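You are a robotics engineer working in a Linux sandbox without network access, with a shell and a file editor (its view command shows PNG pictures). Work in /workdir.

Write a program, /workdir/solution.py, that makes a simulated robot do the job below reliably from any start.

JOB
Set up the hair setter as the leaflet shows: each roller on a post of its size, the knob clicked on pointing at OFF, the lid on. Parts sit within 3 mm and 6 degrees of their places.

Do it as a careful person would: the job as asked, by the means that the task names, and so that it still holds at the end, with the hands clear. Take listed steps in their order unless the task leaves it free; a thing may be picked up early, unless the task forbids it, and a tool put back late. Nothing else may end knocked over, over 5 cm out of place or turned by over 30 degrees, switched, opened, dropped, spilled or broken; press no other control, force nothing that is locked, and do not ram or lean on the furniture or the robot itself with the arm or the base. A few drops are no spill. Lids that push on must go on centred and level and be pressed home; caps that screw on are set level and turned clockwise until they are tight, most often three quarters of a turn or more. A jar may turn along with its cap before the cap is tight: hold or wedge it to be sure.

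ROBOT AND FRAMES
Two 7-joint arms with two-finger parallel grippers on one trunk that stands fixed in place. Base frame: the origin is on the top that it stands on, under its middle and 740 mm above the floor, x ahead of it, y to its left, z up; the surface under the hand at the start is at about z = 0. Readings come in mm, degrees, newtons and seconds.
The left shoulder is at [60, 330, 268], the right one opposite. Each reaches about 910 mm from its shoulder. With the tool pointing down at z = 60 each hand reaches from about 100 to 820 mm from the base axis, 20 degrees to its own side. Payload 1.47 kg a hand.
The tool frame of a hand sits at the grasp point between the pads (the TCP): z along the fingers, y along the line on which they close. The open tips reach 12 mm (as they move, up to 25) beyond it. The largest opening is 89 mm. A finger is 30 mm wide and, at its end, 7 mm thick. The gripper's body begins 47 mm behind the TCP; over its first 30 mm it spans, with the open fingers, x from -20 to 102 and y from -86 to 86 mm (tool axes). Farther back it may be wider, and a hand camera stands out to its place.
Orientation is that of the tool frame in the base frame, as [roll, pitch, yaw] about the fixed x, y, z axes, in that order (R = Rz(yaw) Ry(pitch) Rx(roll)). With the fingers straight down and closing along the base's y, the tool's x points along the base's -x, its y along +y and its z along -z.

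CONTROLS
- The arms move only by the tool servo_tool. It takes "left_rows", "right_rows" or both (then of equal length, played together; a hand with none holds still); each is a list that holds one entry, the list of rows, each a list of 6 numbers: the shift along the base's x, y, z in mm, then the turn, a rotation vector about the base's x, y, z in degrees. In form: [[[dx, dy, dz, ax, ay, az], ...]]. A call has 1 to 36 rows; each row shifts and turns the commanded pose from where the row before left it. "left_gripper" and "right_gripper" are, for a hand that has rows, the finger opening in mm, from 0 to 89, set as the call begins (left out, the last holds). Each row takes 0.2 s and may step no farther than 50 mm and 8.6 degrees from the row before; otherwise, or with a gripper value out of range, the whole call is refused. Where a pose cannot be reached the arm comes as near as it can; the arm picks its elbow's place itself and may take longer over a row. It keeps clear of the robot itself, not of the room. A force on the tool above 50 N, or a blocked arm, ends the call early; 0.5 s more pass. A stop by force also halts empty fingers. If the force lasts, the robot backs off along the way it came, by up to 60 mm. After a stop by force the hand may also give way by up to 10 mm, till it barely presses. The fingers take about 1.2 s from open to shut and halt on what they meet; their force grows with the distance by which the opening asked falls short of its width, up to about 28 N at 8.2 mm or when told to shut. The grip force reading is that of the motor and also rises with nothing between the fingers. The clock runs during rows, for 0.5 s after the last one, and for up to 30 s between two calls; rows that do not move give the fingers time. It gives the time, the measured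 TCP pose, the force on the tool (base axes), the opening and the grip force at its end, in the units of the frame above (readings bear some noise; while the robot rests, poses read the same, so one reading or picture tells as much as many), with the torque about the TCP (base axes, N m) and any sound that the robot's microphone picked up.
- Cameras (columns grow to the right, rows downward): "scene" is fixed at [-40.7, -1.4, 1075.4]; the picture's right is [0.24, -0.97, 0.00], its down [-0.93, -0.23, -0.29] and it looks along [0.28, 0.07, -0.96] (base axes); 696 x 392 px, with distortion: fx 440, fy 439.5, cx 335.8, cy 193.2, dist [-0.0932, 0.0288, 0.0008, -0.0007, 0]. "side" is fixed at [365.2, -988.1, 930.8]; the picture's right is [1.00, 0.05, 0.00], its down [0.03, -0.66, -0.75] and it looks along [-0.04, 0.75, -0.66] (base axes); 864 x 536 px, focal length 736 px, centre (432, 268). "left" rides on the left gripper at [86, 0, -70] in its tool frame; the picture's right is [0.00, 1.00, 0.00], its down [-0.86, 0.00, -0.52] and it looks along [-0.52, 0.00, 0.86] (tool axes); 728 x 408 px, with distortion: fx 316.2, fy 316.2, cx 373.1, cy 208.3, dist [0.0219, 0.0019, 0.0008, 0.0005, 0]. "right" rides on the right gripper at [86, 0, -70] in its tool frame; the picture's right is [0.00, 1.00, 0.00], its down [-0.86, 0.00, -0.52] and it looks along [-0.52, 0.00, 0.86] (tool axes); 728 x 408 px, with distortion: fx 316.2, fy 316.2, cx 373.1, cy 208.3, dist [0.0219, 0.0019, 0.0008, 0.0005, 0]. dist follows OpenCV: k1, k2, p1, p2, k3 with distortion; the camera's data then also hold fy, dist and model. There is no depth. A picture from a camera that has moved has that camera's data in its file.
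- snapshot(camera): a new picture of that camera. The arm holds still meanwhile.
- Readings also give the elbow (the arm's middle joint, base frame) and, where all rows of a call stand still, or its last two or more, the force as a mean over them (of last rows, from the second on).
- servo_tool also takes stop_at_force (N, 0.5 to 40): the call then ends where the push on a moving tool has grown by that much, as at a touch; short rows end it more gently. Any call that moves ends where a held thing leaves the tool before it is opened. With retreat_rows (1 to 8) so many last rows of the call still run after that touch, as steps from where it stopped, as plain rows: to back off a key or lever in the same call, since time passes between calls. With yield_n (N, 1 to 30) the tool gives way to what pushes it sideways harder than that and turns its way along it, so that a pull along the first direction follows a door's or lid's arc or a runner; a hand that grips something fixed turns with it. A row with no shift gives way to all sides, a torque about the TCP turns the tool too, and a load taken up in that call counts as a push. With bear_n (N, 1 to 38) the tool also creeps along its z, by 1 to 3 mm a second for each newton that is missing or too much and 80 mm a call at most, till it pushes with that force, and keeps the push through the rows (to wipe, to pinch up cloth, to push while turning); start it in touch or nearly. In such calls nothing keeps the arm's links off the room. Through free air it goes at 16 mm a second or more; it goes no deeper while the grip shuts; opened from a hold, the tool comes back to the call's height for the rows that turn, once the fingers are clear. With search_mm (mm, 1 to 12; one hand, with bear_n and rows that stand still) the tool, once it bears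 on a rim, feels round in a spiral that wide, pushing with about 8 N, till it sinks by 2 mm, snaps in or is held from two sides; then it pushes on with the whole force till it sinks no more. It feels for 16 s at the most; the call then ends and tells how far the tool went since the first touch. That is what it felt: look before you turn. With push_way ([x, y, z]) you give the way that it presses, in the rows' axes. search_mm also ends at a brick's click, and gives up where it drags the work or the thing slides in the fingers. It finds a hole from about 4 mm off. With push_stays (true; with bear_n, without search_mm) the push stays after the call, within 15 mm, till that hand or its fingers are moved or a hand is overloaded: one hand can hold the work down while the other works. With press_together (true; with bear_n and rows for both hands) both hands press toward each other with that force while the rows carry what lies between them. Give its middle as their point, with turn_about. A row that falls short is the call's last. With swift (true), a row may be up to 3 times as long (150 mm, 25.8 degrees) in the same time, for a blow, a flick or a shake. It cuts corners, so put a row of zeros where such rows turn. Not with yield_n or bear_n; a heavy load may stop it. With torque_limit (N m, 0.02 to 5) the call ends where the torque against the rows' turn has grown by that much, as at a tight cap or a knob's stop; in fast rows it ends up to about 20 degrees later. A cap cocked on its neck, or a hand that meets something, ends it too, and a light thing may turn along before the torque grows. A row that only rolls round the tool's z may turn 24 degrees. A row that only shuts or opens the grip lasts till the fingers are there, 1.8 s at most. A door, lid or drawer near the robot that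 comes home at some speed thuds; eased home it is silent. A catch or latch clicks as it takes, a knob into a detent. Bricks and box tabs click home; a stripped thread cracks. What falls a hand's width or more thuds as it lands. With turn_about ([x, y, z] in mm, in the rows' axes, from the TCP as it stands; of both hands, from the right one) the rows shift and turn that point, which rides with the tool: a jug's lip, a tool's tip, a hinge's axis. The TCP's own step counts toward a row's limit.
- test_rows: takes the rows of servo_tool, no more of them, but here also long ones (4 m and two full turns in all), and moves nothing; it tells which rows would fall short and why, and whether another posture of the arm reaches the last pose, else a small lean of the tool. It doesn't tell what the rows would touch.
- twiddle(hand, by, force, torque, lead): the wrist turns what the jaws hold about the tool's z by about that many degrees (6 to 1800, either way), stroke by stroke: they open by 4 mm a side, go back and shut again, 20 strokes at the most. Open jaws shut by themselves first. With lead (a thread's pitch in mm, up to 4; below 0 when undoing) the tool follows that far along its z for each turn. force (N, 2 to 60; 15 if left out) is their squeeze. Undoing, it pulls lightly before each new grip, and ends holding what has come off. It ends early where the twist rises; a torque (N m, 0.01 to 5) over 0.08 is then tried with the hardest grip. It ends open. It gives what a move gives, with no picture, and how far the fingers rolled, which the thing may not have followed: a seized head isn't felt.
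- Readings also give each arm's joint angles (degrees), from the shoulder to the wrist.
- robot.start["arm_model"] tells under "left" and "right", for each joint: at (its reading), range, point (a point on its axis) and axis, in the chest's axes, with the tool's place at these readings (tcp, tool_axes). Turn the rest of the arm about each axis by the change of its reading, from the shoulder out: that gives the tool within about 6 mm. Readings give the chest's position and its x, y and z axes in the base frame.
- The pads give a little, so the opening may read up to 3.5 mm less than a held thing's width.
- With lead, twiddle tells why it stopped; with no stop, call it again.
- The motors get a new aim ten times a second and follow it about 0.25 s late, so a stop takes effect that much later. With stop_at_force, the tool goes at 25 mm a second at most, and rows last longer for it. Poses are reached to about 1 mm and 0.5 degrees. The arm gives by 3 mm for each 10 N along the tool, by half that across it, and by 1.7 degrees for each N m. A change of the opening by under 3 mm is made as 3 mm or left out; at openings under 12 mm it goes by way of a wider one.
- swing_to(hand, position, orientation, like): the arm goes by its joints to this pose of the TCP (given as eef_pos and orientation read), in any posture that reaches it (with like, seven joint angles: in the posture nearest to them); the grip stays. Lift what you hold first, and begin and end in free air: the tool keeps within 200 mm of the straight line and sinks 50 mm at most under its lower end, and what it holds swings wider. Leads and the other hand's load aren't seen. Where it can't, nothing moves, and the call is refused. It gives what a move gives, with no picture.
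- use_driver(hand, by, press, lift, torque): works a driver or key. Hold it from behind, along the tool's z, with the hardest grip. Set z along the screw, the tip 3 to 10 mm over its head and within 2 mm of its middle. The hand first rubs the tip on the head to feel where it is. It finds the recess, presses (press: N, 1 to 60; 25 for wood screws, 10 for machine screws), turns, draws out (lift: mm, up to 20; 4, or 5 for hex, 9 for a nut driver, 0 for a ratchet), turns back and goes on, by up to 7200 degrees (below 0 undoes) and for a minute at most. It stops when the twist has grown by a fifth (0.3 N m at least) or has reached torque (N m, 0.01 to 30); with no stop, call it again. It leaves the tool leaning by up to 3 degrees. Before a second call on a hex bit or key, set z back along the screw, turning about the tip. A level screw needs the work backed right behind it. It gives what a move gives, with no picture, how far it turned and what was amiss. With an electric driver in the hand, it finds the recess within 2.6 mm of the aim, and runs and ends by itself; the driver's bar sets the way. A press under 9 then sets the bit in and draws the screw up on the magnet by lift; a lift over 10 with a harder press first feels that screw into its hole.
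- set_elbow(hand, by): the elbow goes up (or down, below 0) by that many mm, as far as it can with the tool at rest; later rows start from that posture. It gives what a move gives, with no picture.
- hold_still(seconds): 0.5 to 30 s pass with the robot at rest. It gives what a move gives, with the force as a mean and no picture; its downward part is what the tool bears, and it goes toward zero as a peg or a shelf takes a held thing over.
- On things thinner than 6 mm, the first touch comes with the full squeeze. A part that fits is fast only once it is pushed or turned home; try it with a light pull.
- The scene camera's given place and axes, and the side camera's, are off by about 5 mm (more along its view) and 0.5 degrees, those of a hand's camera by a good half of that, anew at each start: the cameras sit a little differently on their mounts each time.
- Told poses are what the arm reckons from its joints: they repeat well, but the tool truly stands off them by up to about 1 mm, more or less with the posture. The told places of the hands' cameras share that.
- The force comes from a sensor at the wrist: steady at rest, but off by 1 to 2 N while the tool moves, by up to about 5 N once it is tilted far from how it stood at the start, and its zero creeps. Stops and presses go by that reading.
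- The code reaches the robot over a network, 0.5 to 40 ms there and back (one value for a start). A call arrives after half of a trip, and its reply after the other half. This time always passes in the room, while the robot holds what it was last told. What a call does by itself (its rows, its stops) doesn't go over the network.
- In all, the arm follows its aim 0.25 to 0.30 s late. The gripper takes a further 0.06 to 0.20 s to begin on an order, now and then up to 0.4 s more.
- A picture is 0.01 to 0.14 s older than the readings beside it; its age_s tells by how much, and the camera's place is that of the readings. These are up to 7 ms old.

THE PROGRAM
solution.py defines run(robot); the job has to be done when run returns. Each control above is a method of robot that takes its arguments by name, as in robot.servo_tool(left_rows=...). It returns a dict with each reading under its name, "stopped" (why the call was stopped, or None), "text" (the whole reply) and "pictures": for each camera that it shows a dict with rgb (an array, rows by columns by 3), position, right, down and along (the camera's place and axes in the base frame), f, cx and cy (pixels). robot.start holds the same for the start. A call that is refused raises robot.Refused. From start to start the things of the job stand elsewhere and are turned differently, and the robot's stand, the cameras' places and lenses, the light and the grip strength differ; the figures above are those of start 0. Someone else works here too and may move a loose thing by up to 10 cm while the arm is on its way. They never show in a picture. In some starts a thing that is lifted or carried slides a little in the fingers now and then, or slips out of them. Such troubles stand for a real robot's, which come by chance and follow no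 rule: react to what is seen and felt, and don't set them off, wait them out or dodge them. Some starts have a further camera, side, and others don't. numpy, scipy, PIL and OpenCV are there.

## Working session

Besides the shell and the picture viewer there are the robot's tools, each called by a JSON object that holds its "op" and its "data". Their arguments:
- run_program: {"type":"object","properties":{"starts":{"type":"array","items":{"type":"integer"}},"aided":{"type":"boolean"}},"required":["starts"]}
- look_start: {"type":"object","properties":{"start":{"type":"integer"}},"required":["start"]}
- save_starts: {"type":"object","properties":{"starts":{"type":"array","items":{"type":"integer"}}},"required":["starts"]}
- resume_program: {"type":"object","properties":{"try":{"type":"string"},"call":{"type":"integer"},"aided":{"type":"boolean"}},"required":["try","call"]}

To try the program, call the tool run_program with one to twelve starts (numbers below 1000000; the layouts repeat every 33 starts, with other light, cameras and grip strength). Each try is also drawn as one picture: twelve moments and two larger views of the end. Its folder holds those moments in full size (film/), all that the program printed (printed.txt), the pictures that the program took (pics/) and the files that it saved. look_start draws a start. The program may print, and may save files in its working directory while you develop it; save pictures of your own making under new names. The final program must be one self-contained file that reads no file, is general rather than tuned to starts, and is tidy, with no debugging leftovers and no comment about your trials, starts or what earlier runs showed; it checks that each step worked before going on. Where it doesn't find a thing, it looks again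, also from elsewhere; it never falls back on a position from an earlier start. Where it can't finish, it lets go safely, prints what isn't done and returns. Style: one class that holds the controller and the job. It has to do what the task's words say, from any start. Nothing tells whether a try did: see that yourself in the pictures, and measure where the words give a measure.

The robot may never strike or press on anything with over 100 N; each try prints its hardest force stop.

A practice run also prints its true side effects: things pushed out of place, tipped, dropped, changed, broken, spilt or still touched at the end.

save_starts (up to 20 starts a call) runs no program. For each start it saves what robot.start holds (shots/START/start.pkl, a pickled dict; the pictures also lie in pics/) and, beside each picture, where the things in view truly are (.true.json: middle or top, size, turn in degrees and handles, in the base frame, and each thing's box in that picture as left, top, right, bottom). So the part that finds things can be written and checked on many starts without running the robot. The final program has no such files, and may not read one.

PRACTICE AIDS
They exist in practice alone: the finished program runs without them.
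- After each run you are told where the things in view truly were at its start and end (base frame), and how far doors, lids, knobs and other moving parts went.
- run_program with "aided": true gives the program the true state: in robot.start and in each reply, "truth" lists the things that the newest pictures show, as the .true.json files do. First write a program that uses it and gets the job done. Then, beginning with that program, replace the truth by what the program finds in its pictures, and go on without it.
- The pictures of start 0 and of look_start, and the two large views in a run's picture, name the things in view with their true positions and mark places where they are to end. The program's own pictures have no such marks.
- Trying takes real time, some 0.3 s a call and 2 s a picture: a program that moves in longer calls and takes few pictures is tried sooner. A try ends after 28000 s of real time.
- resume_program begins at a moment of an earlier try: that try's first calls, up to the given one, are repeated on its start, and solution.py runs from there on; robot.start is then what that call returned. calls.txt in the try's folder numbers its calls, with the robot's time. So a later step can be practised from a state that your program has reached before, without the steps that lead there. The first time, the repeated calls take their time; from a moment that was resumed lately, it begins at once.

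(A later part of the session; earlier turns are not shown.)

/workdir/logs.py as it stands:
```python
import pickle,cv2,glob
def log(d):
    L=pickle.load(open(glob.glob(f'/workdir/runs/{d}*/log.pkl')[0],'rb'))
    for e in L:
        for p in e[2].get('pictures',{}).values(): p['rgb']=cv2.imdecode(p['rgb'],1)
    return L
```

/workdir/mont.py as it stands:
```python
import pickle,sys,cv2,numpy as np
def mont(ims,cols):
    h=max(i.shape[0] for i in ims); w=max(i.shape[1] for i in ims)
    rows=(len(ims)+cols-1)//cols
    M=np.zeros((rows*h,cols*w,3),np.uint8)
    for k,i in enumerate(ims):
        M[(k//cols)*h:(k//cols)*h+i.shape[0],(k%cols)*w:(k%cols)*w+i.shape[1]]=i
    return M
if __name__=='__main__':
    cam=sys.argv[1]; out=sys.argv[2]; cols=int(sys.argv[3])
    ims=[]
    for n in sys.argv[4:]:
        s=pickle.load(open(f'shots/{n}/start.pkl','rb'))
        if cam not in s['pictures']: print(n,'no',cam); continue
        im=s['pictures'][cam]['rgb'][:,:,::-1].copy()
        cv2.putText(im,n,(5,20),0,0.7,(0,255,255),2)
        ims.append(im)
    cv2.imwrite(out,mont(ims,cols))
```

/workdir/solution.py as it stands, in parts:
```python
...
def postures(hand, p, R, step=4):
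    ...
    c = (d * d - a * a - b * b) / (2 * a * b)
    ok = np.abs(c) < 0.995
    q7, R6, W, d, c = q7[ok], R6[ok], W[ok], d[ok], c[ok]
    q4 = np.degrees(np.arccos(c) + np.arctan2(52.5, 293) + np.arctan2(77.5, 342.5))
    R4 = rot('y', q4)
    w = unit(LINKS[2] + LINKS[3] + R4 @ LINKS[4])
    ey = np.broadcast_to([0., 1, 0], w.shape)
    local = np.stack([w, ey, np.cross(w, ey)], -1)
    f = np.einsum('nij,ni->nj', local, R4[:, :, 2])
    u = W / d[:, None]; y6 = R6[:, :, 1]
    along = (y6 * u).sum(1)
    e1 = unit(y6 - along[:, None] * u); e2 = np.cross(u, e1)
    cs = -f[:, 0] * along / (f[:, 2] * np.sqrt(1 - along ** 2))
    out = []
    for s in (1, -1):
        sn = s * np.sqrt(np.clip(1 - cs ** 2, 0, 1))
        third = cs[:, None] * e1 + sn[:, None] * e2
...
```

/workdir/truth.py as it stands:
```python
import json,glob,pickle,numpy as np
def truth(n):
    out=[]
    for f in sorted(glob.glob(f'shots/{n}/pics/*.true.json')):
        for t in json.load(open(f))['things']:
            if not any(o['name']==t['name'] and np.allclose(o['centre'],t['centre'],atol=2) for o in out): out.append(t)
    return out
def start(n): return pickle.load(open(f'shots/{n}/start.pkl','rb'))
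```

```bash
mkdir -p /workdir/src; cd /workdir/src; cat > a_geom.py <<'E'
"""Sets up the hair setter in the leaflet's order: large, medium and small rollers, knob, clip holder, lid.

Lengths are in mm and angles in degrees. A pose is a 4 x 4 matrix. A thing's frame lies in the middle of its
underside, with z up along its axis. The setter's frame lies on the table under the middle of its hot plate, with x
toward the knob's end and y toward the large posts.
"""
from itertools import product
from types import SimpleNamespace as Record

import cv2
import numpy as np
from scipy.spatial.transform import Rotation

# ---------------------------------------------------------------- geometry

UP = np.array([0., 0, 1])


def rot(axis, degrees):
    """Rotation matrices about 'x', 'y' or 'z'."""
    angle = np.radians(np.asarray(degrees, float))
    i, j = {'x': (1, 2), 'y': (2, 0), 'z': (0, 1)}[axis]
    m = np.broadcast_to(np.eye(3), angle.shape + (3, 3)).copy()
    m[..., i, i] = m[..., j, j] = np.cos(angle)
    m[..., j, i] = np.sin(angle)
    m[..., i, j] = -np.sin(angle)
    return m


def make_pose(place=(0, 0, 0), axes=np.eye(3)):
    place = np.asarray(place, float)
    pose = np.zeros(np.broadcast_shapes(place.shape[:-1], axes.shape[:-2]) + (4, 4))
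    pose[..., :3, :3], pose[..., :3, 3], pose[..., 3, 3] = axes, place, 1
    return pose


def shifted(pose, by):
    return make_pose(by) @ pose


def nudged(pose, step):
    """The pose after a shift and a turn (six numbers) in its own axes."""
    return pose @ make_pose(step[:3], Rotation.from_rotvec(step[3:], degrees=True).as_matrix())


def carry(pose, points):
    """Points (n x 3) of the pose's frame, in the outer frame."""
    return np.asarray(points, float) @ np.swapaxes(pose[..., :3, :3], -1, -2) + pose[..., None, :3, 3]


def step_between(start, goal):
    """Shift and rotation vector, in the outer axes, that lead from one pose to another."""
    turn = Rotation.from_matrix(goal[..., :3, :3] @ np.swapaxes(start[..., :3, :3], -1, -2))
    return np.concatenate([goal[..., :3, 3] - start[..., :3, 3], turn.as_rotvec(degrees=True)], -1)


def length(vectors):
    return np.linalg.norm(vectors, axis=-1)


def unit(vectors):
    return vectors / np.maximum(length(vectors), 1e-9)[..., None]


def wrap(degrees, period=360):
    return (degrees + period / 2) % period - period / 2


def yaw_of(pose):
    return np.degrees(np.arctan2(pose[1, 0], pose[0, 0]))


def lean_of(pose):
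    return np.degrees(np.arccos(np.clip(pose[2, 2], -1, 1)))


def circle(radius, z, count, x=0., y=0.):
    angle = np.arange(count) * 2 * np.pi / count
    return np.stack([x + radius * np.cos(angle), y + radius * np.sin(angle), np.full(count, float(z))], 1)


def solid(pose, x, y, z, radius=0.):
    """An upright prism in the pose's frame: the box with these ranges, widened all round by the radius."""
    low, high = np.array([np.broadcast_to(v, 2) for v in (x, y, z)], float).T
    return Record(pose=pose @ make_pose((low + high) / 2), half=(high - low) / 2, radius=radius)


def distance(points, solids, limit=90.):
    """Signed distance from each point to the nearest solid, up to the limit."""
    flat = points.reshape(-1, 3)
    nearest = np.full(len(flat), limit)
    low, high = flat.min(0) - limit, flat.max(0) + limit
    for body in solids:
        axes, middle = body.pose[:3, :3], body.pose[:3, 3]
        extent = np.abs(axes) @ (body.half + [body.radius, body.radius, 0])
        if (middle + extent < low).any() or (middle - extent > high).any():
            continue
        x, y, z = (np.abs((flat - middle) @ axes) - body.half).T
        side = np.hypot(np.maximum(x, 0), np.maximum(y, 0)) + np.minimum(np.maximum(x, y), 0) - body.radius
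        whole = np.hypot(np.maximum(side, 0), np.maximum(z, 0)) + np.minimum(np.maximum(side, z), 0)
        nearest = np.minimum(nearest, whole)
    return nearest.reshape(points.shape[:-1])


# ---------------------------------------------------------------- the robot's build

HANDS = ('left', 'right')
SIDE = {'left': 1, 'right': -1}
JOINT_LOW = np.array([-175., -116, -175, -3, -175, -95, -175])
JOINT_HIGH = np.array([175., 118, 175, 181, 175, 178, 175])
LINKS = np.array([[0, 0, 0], [0, 0, 0], [0, 0, 293], [52.5, 0, 0], [-77.5, 0, 342.5], [0, 0, 0], [-76, 0, 97]])
FLANGE_TO_TOOL = make_pose([0, 0, 149.85], rot('z', 180))
DOWN = rot('x', 180)

# Spheres round the right arm (the left is its mirror image): link, x, y, z, radius.
ARM_SPHERES = np.array([
    (0, 0, 0, -60, 50), (0, 0, 0, 0, 55), (0, 0, 70, 0, 56),
    (1, 0, 72, 55, 54), (1, 0, 70, 112, 56), (1, 0, 10, 108, 52), (1, 0, 0, 165, 48),
    (2, 0, 0, -80, 48), (2, 25, 12, -35, 52), (2, 52, 20, 0, 50), (2, 52, -25, 0, 48), (2, 52, -68, 0, 50),
    (3, -40, -75, 38, 44), (3, -77, -62, 78, 50), (3, -77, -5, 85, 52), (3, -77, 0, 135, 48), (3, -77, 0, 180, 48),
    (4, 0, -35, -125, 42), (4, 0, -62, -80, 36), (4, 0, -60, -35, 38), (4, 0, -50, 0, 44),
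    (5, 0, 10, 0, 48), (5, -38, 0, 10, 48), (5, -76, 0, -10, 46), (5, -76, 0, 35, 44), (5, -76, 0, 80, 46)], float)
ARM_LINK = ARM_SPHERES[:, 0].astype(int)

# What stands fixed: the arms' columns with their feet, and the mast with its foot, bracket and head.
TRUNK = [solid(np.eye(4), 60, y, z, radius) for y in (330, -330) for z, radius in (((0, 12), 64), ((0, 230), 48))] + [
    solid(np.eye(4), -10, 0, (0, 50), 48), solid(np.eye(4), (-120, 73), (-27, 27), (84, 105)),
    solid(np.eye(4), -8, 0, (0, 90), 38), solid(make_pose([-4, 0, 104], rot('y', -11)), 0, 0, (0, 660), 20),
    solid(np.eye(4), (-210, -60), (-110, 110), (670, 870))]


def shoulder(hand):
    return np.array([60., 330 * SIDE[hand], 268])


def joint_signs(hand):
    """Turns readings into angles about +z and +y of each link, and back."""
    return np.where(np.arange(7) % 2, 1., -SIDE[hand])


def link_poses(hand, joints):
    """Poses of the seven links and of the tool."""
    joints = np.asarray(joints, float)
    pose, poses = make_pose(shoulder(hand)), []
    for k in range(7):
        pose = pose @ make_pose(LINKS[k], rot('zy'[k % 2], joints[..., k]))
        poses.append(pose)
    return np.stack(poses + [pose @ FLANGE_TO_TOOL], -3)


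def postures(hand, tool):
    """Elbow-up joint angles that reach a tool pose, and how far each swings the elbow aside, the least first."""
    upper, fore = LINKS[2] + LINKS[3], LINKS[4]
    q7 = np.arange(-170., 171)
    link6 = tool @ np.linalg.inv(make_pose(LINKS[6], rot('z', q7)) @ FLANGE_TO_TOOL)
    wrist = link6[:, :3, 3] - shoulder(hand)
    bend = (length(wrist) ** 2 - upper @ upper - fore @ fore) / (2 * length(upper) * length(fore))
    q4 = np.degrees(np.arccos(np.clip(bend, -.99, .99)) + np.arctan2(upper[0], upper[2]) - np.arctan2(fore[0], fore[2]))
    elbow_turn = rot('y', q4)
    span = unit(upper + elbow_turn @ fore)
    hinge = np.broadcast_to([0., 1, 0], span.shape)
    triangle = np.stack([span, hinge, np.cross(span, hinge)], -1)
    forearm = np.einsum('nij,ni->nj', triangle, elbow_turn[:, :, 2])
    # The arm's triangle turns about the line from shoulder to wrist till the forearm is square to the wrist's hinge.
    line, wrist_hinge = unit(wrist), link6[:, :3, 1]
    along = (wrist_hinge * line).sum(1)
    across = wrist_hinge - along[:, None] * line
    cos = -forearm[:, 0] * along / (forearm[:, 2] * np.maximum(length(across), 1e-9))
    sideways = np.cross(line, unit(across))
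    sin = np.sqrt(np.clip(1 - cos ** 2, 0, 1)) * np.sign(sideways[:, 2])
    outward = cos[:, None] * unit(across) + sin[:, None] * sideways
    link3 = np.stack([line, np.cross(outward, line), outward], -1) @ triangle.transpose(0, 2, 1)
    rest = (link3 @ elbow_turn).transpose(0, 2, 1) @ link6[:, :3, :3]
    way = np.where(link3[:, 2, 0] < 0, 1, -1)
    q1, q2, q3, q5, q6 = np.degrees([
        np.arctan2(way * link3[:, 1, 2], way * link3[:, 0, 2]), way * np.arccos(np.clip(link3[:, 2, 2], -1, 1)),
        np.arctan2(way * link3[:, 2, 1], -way * link3[:, 2, 0]), np.arctan2(-rest[:, 0, 1], rest[:, 1, 1]),
        np.arctan2(-rest[:, 2, 0], rest[:, 2, 2])])
    joints = np.stack([q1, q2, q3, q4, q5, q6, q7], 1)
    aside = np.degrees(np.arccos(np.clip(outward[:, 2] / np.maximum(length(line[:, :2]), 1e-9), -1, 1)))
    good = (np.abs(bend) < .97) & (np.abs(cos) < 1) & (aside < 65) & (np.abs(q5) < 110) & (q6 > 12) & in_range(joints)
    kept = []
    for k in sorted(np.flatnonzero(good), key=lambda k: aside[k]):
        if all(abs(q7[k] - q7[other]) > 11 for other in kept):
            kept.append(k)
    return joints[kept[:9]], aside[kept[:9]]


def in_range(joints, margin=4):
    return ((joints > JOINT_LOW + margin) & (joints < JOINT_HIGH - margin)).all(-1)


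def follow(hand, joints, tools):
    """The postures that lead from each of these postures along the tool poses, and whether they keep up."""
    trail, kept_up = [], True
    for tool in tools:
        for _ in range(3):
            links = link_poses(hand, joints)
            axes = np.stack([links[:, k, :3, 2 - k % 2] for k in range(7)], 1)
            lever = links[:, 7:, :3, 3] - links[:, :7, :3, 3]
            jacobian = np.concatenate([np.radians(np.cross(axes, lever)), axes], -1)
            error = step_between(links[:, 7], tool)
            gram = jacobian.transpose(0, 2, 1) @ jacobian + 1e-3 * np.eye(6)
            joints = joints + (jacobian @ np.linalg.solve(gram, error[..., None]))[..., 0]
        kept_up = kept_up & (length(error) < .5) & in_range(joints, 2.5) & (joints[:, 3] > 35)
        trail.append(joints)
    return np.stack(trail, 1), kept_up


def tip_reach(opening):
    """How far the finger tips stand out beyond the TCP."""
    return np.sqrt(55 ** 2 - (opening / 2 - 9) ** 2) - 30


def hand_spheres(opening):
    """Spheres (x, y, z, radius) round the fingers, the gripper's body and the camera, in the tool's frame."""
    tip, half = tip_reach(opening), opening / 2
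    finger = [(x, half + 3.5, tip - z, 4) for x in (-11.5, -4, 4, 11.5) for z in (4, 11, 19, 28, 38)]
    finger += [(x, half + 9, tip - z, 5.5) for x in (-5, 5) for z in (16, 24, 33, 44)]
    finger += [(0, half + y, tip - z, radius) for y, z, radius in ((8, 52, 15), (24, 62, 13), (38, 73, 13))]
    body = [(x, y, -62, 20) for x in (-6, 16) for y in (-35, -12, 12, 35)]
    body += [(3, y, z, 44) for y in (-16, 16) for z in (-97, -135)]
    body += [(-43, 0, -101, 30), (92, 0, -82, 25), (58, 0, -108, 16)]
    return np.array(finger + [(x, -y, z, radius) for x, y, z, radius in finger] + body)


def arm_spheres(hand, links):
    """Middles of the spheres round an arm whose links have these poses."""
    local = ARM_SPHERES[:, None, 1:4] * [1, -SIDE[hand], 1]
    return carry(links[..., ARM_LINK, :, :], local)[..., 0, :]


def gap_between(middles, radii, other_middles, other_radii):
    """The least gap between two sets of spheres."""
    gaps = length(middles[..., :, None, :] - other_middles[..., None, :, :]) - radii[:, None] - other_radii
    return gaps.min((-1, -2))


E
cat > b_things.py <<'E'
# ---------------------------------------------------------------- the hair setter's build

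DECK, PLATE, RIM, POST_TOP, SHAFT_TOP, RING_TOP = 40., 42., 47., 92., 53., 50.
PLATE_HALF, RIM_HALF, LID_HALF, LID_TOP = (92., 68.), (99., 75.), (97., 73.), 70.
POST_COLUMNS = (-69., -23., 23., 69.)
SHAFT, RING, RING_RADIUS = (140., -40.), (140., 40.), 26.
ROLLERS = ('large', 'medium', 'small')
ORDER = ROLLERS + ('knob', 'holder', 'lid')

# radius and height: of the round part that is gripped; depth: how far the finger tips go below its top;
# seat, entry: heights of its underside when it is home, and where it first meets its place.
PARTS = {
    'large': Record(count=4, colour='purple', radius=16., height=62., depth=20, seat=PLATE, entry=POST_TOP,
                    row=44., post=9.5, post_flat=7.7),
    'medium': Record(count=4, colour='pink', radius=13., height=62., depth=20, seat=PLATE, entry=POST_TOP,
                     row=0., post=7., post_flat=4.7),
    'small': Record(count=4, colour='teal', radius=10.5, height=62., depth=20, seat=PLATE, entry=POST_TOP,
                    row=-44., post=5., post_flat=2.5),
    'knob': Record(count=1, colour='brown', radius=15., height=18., depth=13, seat=DECK + 1, entry=SHAFT_TOP),
    'holder': Record(count=1, colour='yellow', radius=25., height=36., depth=18, seat=DECK, entry=RING_TOP),
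    'lid': Record(count=1, colour='brown', radius=14., height=95., depth=18, seat=DECK, entry=RIM)}


def places(kind):
    """Where things of this kind belong, in the setter's frame. The knob's x axis is its pointer."""
    part = PARTS[kind]
    if kind in ROLLERS:
        return [make_pose([x, part.row, part.seat]) for x in POST_COLUMNS]
    middle = {'knob': SHAFT, 'holder': RING, 'lid': (0, 0)}[kind]
    return [make_pose([*middle, part.seat], rot('z', 90 if kind == 'knob' else 0))]


def setter_solids(pose):
    x, y = RIM_HALF
    solids = [solid(pose, (-97, 174), (-79, 79), (0, DECK), 6), solid(pose, *SHAFT, (0, SHAFT_TOP), 3)]
    solids += [solid(pose, (s * x, s * (x + 3))[::s], (-y - 3, y + 3), (0, RIM)) for s in (1, -1)]
    solids += [solid(pose, (-x, x), (s * y, s * (y + 3))[::s], (0, RIM)) for s in (1, -1)]
    return solids + [solid(pose, column, PARTS[kind].row, (0, POST_TOP - 1), PARTS[kind].post)
                     for kind in ROLLERS for column in POST_COLUMNS]


def thing_solids(thing):
    part = PARTS[thing.kind]
    solids = [solid(thing.pose, 0, 0, (0, part.height), part.radius)]
    if thing.kind == 'lid':
        solids.append(solid(thing.pose, (-LID_HALF[0], LID_HALF[0]), (-LID_HALF[1], LID_HALF[1]), (0, LID_TOP)))
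    return solids


def thing_spheres(kind, held):
    """Small spheres on the outline of a thing that has this pose in the tool's frame."""
    part = PARTS[kind]
    if kind == 'lid':
        points = np.concatenate([rectangle(*LID_HALF, z, 16, 0)[0] for z in (1, LID_TOP / 2, LID_TOP)])
    else:
        points = np.concatenate([circle(part.radius, z, 10) for z in (1, part.height / 2, part.height)])
    return np.c_[carry(held, points), np.ones(len(points))]


def rectangle(half_x, half_y, z, spacing, inset=3):
    """Points along a rectangle's sides, and their outward normals."""
    points, normals = [], []
    for turn, (out, along) in zip((0, 90, 180, 270), ((half_x, half_y), (half_y, half_x)) * 2):
        run = np.linspace(inset - along, along - inset, int(2 * along / spacing) + 1)
        points.append(np.stack([np.full_like(run, out), run, np.full_like(run, z)], 1) @ rot('z', turn).T)
        normals.append(np.tile(rot('z', turn)[:, 0], (len(run), 1)))
    return np.concatenate(points), np.concatenate(normals)


def leaflet_solids(pose):
    """The leaflet's frame lies in the middle of its lower edge, with x toward its back."""
    return [solid(pose @ make_pose([-8, 0, 0], rot('y', 29)), (0, 50), (-222, 222), (0, 318)),
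            solid(pose, (120, 200), (-222, 222), (0, 220))]


E
cat > c_vision.py <<'E'
# ---------------------------------------------------------------- pictures

# Hues as log(red / green) and log(blue / green), less those of the table top.
HUES = {'purple': (.40, .62), 'pink': (.54, .30), 'teal': (-.55, .15), 'yellow': (.24, -.32), 'brown': (.33, -.01)}
MAP_X, MAP_Y = (-100, 900), (-1050, 1050)


def make_view(camera, picture):
    """A picture with its camera's data. Its layers are the two hues and the log of the brightness."""
    axes = Rotation.from_matrix(np.array([picture[k] for k in ('right', 'down', 'along')], float).T).as_matrix()
    red, green, blue = cv2.split(np.log(cv2.GaussianBlur(picture['rgb'].astype(np.float32), (0, 0), .6) + 4))
    lens = np.array([[picture['f'], 0, picture['cx']], [0, picture.get('fy', picture['f']), picture['cy']], [0, 0, 1]])
    return Record(camera=camera, pose=make_pose(picture['position'], axes), lens=lens, rgb=picture['rgb'],
                  distortion=np.array(picture.get('dist', np.zeros(5)), float),
                  layers=cv2.merge([red - green, blue - green, (red + green + blue) / 3]),
                  free=np.ones(red.shape, np.float32))


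def project(view, points, pose=None):
    """Pixels of points; those that lie far outside the camera's field get a pixel far outside the picture."""
    pose = view.pose if pose is None else pose
    local = (points - pose[:3, 3]) @ pose[:3, :3]
    x, y = np.moveaxis(local[..., :2] / np.maximum(local[..., 2:], 1e-3), -1, 0)
    k1, k2, p1, p2, k3 = view.distortion
    r = np.minimum(x * x + y * y, 4)
    gain = 1 + r * (k1 + r * (k2 + r * k3))
    bent = np.stack([x * gain + 2 * p1 * x * y + p2 * (r + 2 * x * x),
                     y * gain + 2 * p2 * x * y + p1 * (r + 2 * y * y)], -1)
    return np.where(r[..., None] < 4, bent * view.lens.diagonal()[:2] + view.lens[:2, 2], -9999)


def sample(image, pixels):
    """The image's values at pixels (an array whose last axis holds column and row); zero outside it."""
    grid = pixels.astype(np.float32).reshape(-1, pixels.shape[-2], 2)
    return cv2.remap(image, grid, None, cv2.INTER_LINEAR).reshape(pixels.shape[:-1] + image.shape[2:])


def hide_spheres(view, middles, radii):
    """Marks what these spheres cover as not to be trusted."""
    for middle, radius in zip(middles, radii):
        sight = middle - view.pose[:3, 3]
        if length(sight) > 1.3 * radius:
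            first = unit(np.cross(sight, view.pose[:3, 0]))
            ring = circle(radius / np.sqrt(1 - (radius / length(sight)) ** 2), 0, 16)
            pixels = project(view, middle + ring @ np.array([first, np.cross(unit(sight), first), UP]))
            pixels = pixels[pixels[:, 0] > -9999]
            if len(pixels) > 2:
                cv2.fillConvexPoly(view.free, pixels.round().astype(np.int32), 0)


def ramp(value, low, high):
    return np.clip((value - low) / (high - low), 0, 1).astype(np.float32)


def table_tone(view):
    """The layers' values on the table top: the commonest hue between the arms."""
    pixels = project(view, ground((60, 460), (-390, 390), 8, 0))
    tones = sample(cv2.blur(view.layers, (3, 3)), pixels)[sample(view.free, pixels) > .99]
    if len(tones) < 300:
        return None
    alike = length(tones[::20, None, :2] - tones[:, :2]) < .03
    return np.median(tones[alike[alike.sum(1).argmax()]], 0)


def sort_colours(view, tone):
    """Sets, for each colour, how much each pixel looks like it (0 to 1)."""
    smooth = cv2.GaussianBlur(view.layers, (0, 0), 1)
    table = (length(smooth[..., :2] - tone[:2]) < .045) & (view.free > 0)
    if table.mean() > .04:
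        tone = np.median(smooth[table], 0)
    view.layers = view.layers - tone.astype(np.float32)
    hue, light = view.layers[..., :2], view.layers[..., 2]
    view.colours = {}
    for name, typical in HUES.items():
        way = unit(np.array(typical))
        along, off = hue @ way, np.abs(hue @ [-way[1], way[0]])
        view.colours[name] = ramp(along / np.hypot(*typical), .4, .65) * ramp(np.arctan2(off, along), .36, .2)
    view.colours['brown'] *= ramp(light, .3, .05)
    soft = smooth[..., :2] - tone[:2]
    view.colours['table'] = ramp(length(soft), .055, .03)
    view.colours['tint'] = ramp(length(soft - (.08, .035)), .075, .05) * ramp(light, .4, .25)
    view.colours['cream'] = ramp(length(soft - (.15, .03)), .09, .05) * ramp(light, -.2, .1)
    view.colours['white'] = ramp(length(soft - (.13, .11)), .09, .05) * ramp(light, -.1, .2)


def ground(xs, ys, cell, z):
    """A level grid of points."""
    x, y = np.meshgrid(np.arange(*xs, cell), np.arange(*ys, cell), indexing='ij')
    return np.stack([x, y, np.full(x.shape, float(z))], -1)


def colour_map(views, points, colours):
    """How much of each colour the views show at these points, and how many views show them."""
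    total, seen = 0, 0
    for view in views:
        pixels = project(view, points)
        free = sample(view.free, pixels)
        total = total + np.stack([sample(view.colours[name], pixels) * free for name in colours])
        seen = seen + free
    return total / np.maximum(seen, 1e-3), seen


def best_match(views, z, colours, pattern, reach, yaws, cell=5):
    """The level pose at which a pattern of weights for the colours fits best, and how well (1 is perfect)."""
    points = ground(MAP_X, MAP_Y, cell, z)
    maps, _ = colour_map(views, points, colours)
    patch = ground((-reach, reach + 1), (-reach, reach + 1), cell, 0)
    best, best_score = None, -np.inf
    for yaw in yaws:
        x, y, _ = np.moveaxis(patch @ rot('z', yaw), -1, 0)
        weights = np.array(pattern(x, y), np.float32)
        score = sum(cv2.filter2D(layer, -1, weight, borderType=cv2.BORDER_CONSTANT)
                    for layer, weight in zip(maps, weights)) / weights.max(0).sum()
        if score.max() > best_score:
            at = np.unravel_index(score.argmax(), score.shape)
            best, best_score = make_pose(points[at] * [1, 1, 0], rot('z', yaw)), score.max()
    return best, best_score


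def find_setter(views):
    def pattern(x, y):
        plate = (np.abs(x) < PLATE_HALF[0]) & (np.abs(y) < PLATE_HALF[1])
        body = (np.abs(x - 39) < 141) & (np.abs(y) < 85)
        around = (np.abs(x - 39) < 156) & (np.abs(y) < 100) & ~body
        deck = body & ~plate
        return 1. * plate - deck, 1. * deck - .5 * plate - .5 * around, .5 * around - body
    return best_match(views, PLATE, ('brown', 'cream', 'table'), pattern, 220, np.arange(0, 360, 3))


def find_leaflet(views):
    def pattern(x, y):
        sheet = (x > 0) & (x < 25) & (np.abs(y) < 210)
        around = (x > -25) & (x < 15) & (np.abs(y) < 245) & ~sheet
        return 1. * sheet - around, .5 * around - sheet
    return best_match(views, 0, ('white', 'table'), pattern, 250, np.arange(-40, 41, 1.5))


def find_table(views):
    """The table top as a solid."""
    points = ground(MAP_X, MAP_Y, 5, 0)
    shown = np.max([colour_map([view], points, ('table',))[0][0] for view in views], 0)
    top = cv2.morphologyEx((cv2.blur(shown, (3, 3)) > .7).astype(np.uint8), cv2.MORPH_OPEN, np.ones((5, 5)))
    _, labels, stats, _ = cv2.connectedComponentsWithStats(top)
    cells = points[labels == 1 + stats[1:, cv2.CC_STAT_AREA].argmax()]
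    boxes = [(np.percentile(cells @ rot('z', yaw), (.2, 99.8), axis=0), yaw) for yaw in np.arange(-25, 25, .5)]
    box, yaw = min(boxes, key=lambda entry: np.ptp(entry[0][:, 0]) * np.ptp(entry[0][:, 1]))
    return solid(make_pose(axes=rot('z', yaw)), box[:, 0], box[:, 1], (-50, 0))


E
cd ..; cat > build.sh <<'E'
#!/bin/bash
# build.sh [dev-tail files]: solution.py from the parts; core.py is the importable copy
cd /workdir; cat src/[a-z]_*.py > core.py; cat core.py "$@" > solution.py
E
chmod +x build.sh; ./build.sh; cat > t6.py <<'E'
from core import *
from logs import *
from truth import *
from mont import mont
import time
def views_of(items):
    V=[]
    for cam,pic,st in items:
        v=make_view(cam,pic)
        for h in HANDS:
            links=link_poses(h,np.array(st[h+'_joint angles'])*joint_signs(h)); hs=hand_spheres(st[h+'_opening'])
            hide_spheres(v,arm_spheres(h,links),ARM_SPHERES[:,4]+8); hide_spheres(v,carry(links[7],hs[:,:3]),hs[:,3]+2)
        t=table_tone(v)
        if t is not None: sort_colours(v,t); V.append(v)
    return V
def survey(n):
    L=log(f'005_start{n}'); st=[e[2] for e in L if e[0]=='hold_still'][0]
    return views_of([(e[1]['camera'],e[2]['pictures'][e[1]['camera']],st) for e in L if e[0]=='snapshot'])
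PAL={'purple':(255,0,160),'pink':(160,100,255),'teal':(255,255,0),'yellow':(0,255,255),'brown':(0,0,200),'table':(0,90,0),'tint':(120,60,0),'cream':(100,170,200),'white':(255,255,255)}
def paint(v): return np.clip(sum(v.colours[k][...,None]*np.array(c) for k,c in PAL.items())*(0.3+0.7*v.free[...,None])+50*(1-v.free[...,None]),0,255).astype(np.uint8)
if __name__=='__main__':
  ims=[]
  for n in (38,39,42,43,53,54,59,62):
    t=time.time(); V=survey(n); B,s=find_setter(V); Lf,s2=find_leaflet(V); T=find_table(V)
    tb=[x for x in truth(n%33) if 'base' in x['name']][0]
    print(n,(carry(B,[[40,0,0]])[0,:2]-tb['centre'][:2]).round(),wrap(yaw_of(B)-tb['yaw']).round(),round(s,2),'leaf',Lf[:2,3],yaw_of(Lf).round(),round(s2,2),'table',T.pose[:2,3].round(),yaw_of(T.pose).round(1),T.half.round(),round(time.time()-t,1))
    for v in V:
        im=paint(v)
        for P in (carry(Lf,[[0,-210,0],[0,210,0],[150,210,268],[150,-210,268]]),carry(T.pose,rectangle(*T.half[:2],25,50,0)[0])):
            uv=project(v,P); uv=uv[uv[:,0]>-9999]; cv2.polylines(im,[uv.astype(np.int32)],True,(0,0,255),1)
        if n in(38,39,43,53): ims.append(im)
  cv2.imwrite('tmp/a.png',cv2.resize(mont(ims,3),None,fx=0.8,fy=0.8,interpolation=cv2.INTER_AREA))
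E
python3 t6.py
```

```text
38 [-3.  7.] 1.0 0.7 leaf [565. 285.] -7.0 0.79 table [396. 257.] -6.0 [403. 674.  25.] 2.0
39 [ 1. -1.] 1.0 0.64 leaf [470. -75.] 4.0 0.84 table [303. -72.] 4.0 [386. 677.  25.] 2.0
42 [-2.  1.] 1.0 0.6 leaf [470. 260.] 2.0 0.84 table [312. 279.] 2.5 [392. 671.  25.] 2.1
43 [ 2. -2.] 1.0 0.7 leaf [ 500. -265.] -2.0 0.9 table [ 342. -257.] -2.0 [399. 673.  25.] 2.1
53 [ 2. -2.] -0.0 0.67 leaf [515.  35.] 18.0 0.83 table [364.   8.] 7.0 [397. 671.  25.] 2.1
54 [-6. -1.] -1.0 0.65 leaf [520. 240.] 0.0 0.86 table [335. -27.] -2.0 [392. 380.  25.] 2.1
59 [ 2. -4.] -1.0 0.65 leaf [520. -30.] -7.0 0.8 table [325.   7.] -6.5 [396. 676.  25.] 2.1
62 [3. 1.] 0.0 0.64 leaf [525.  35.] 4.0 0.88 table [347.  12.] -2.0 [384. 687.  25.] 2.1
```

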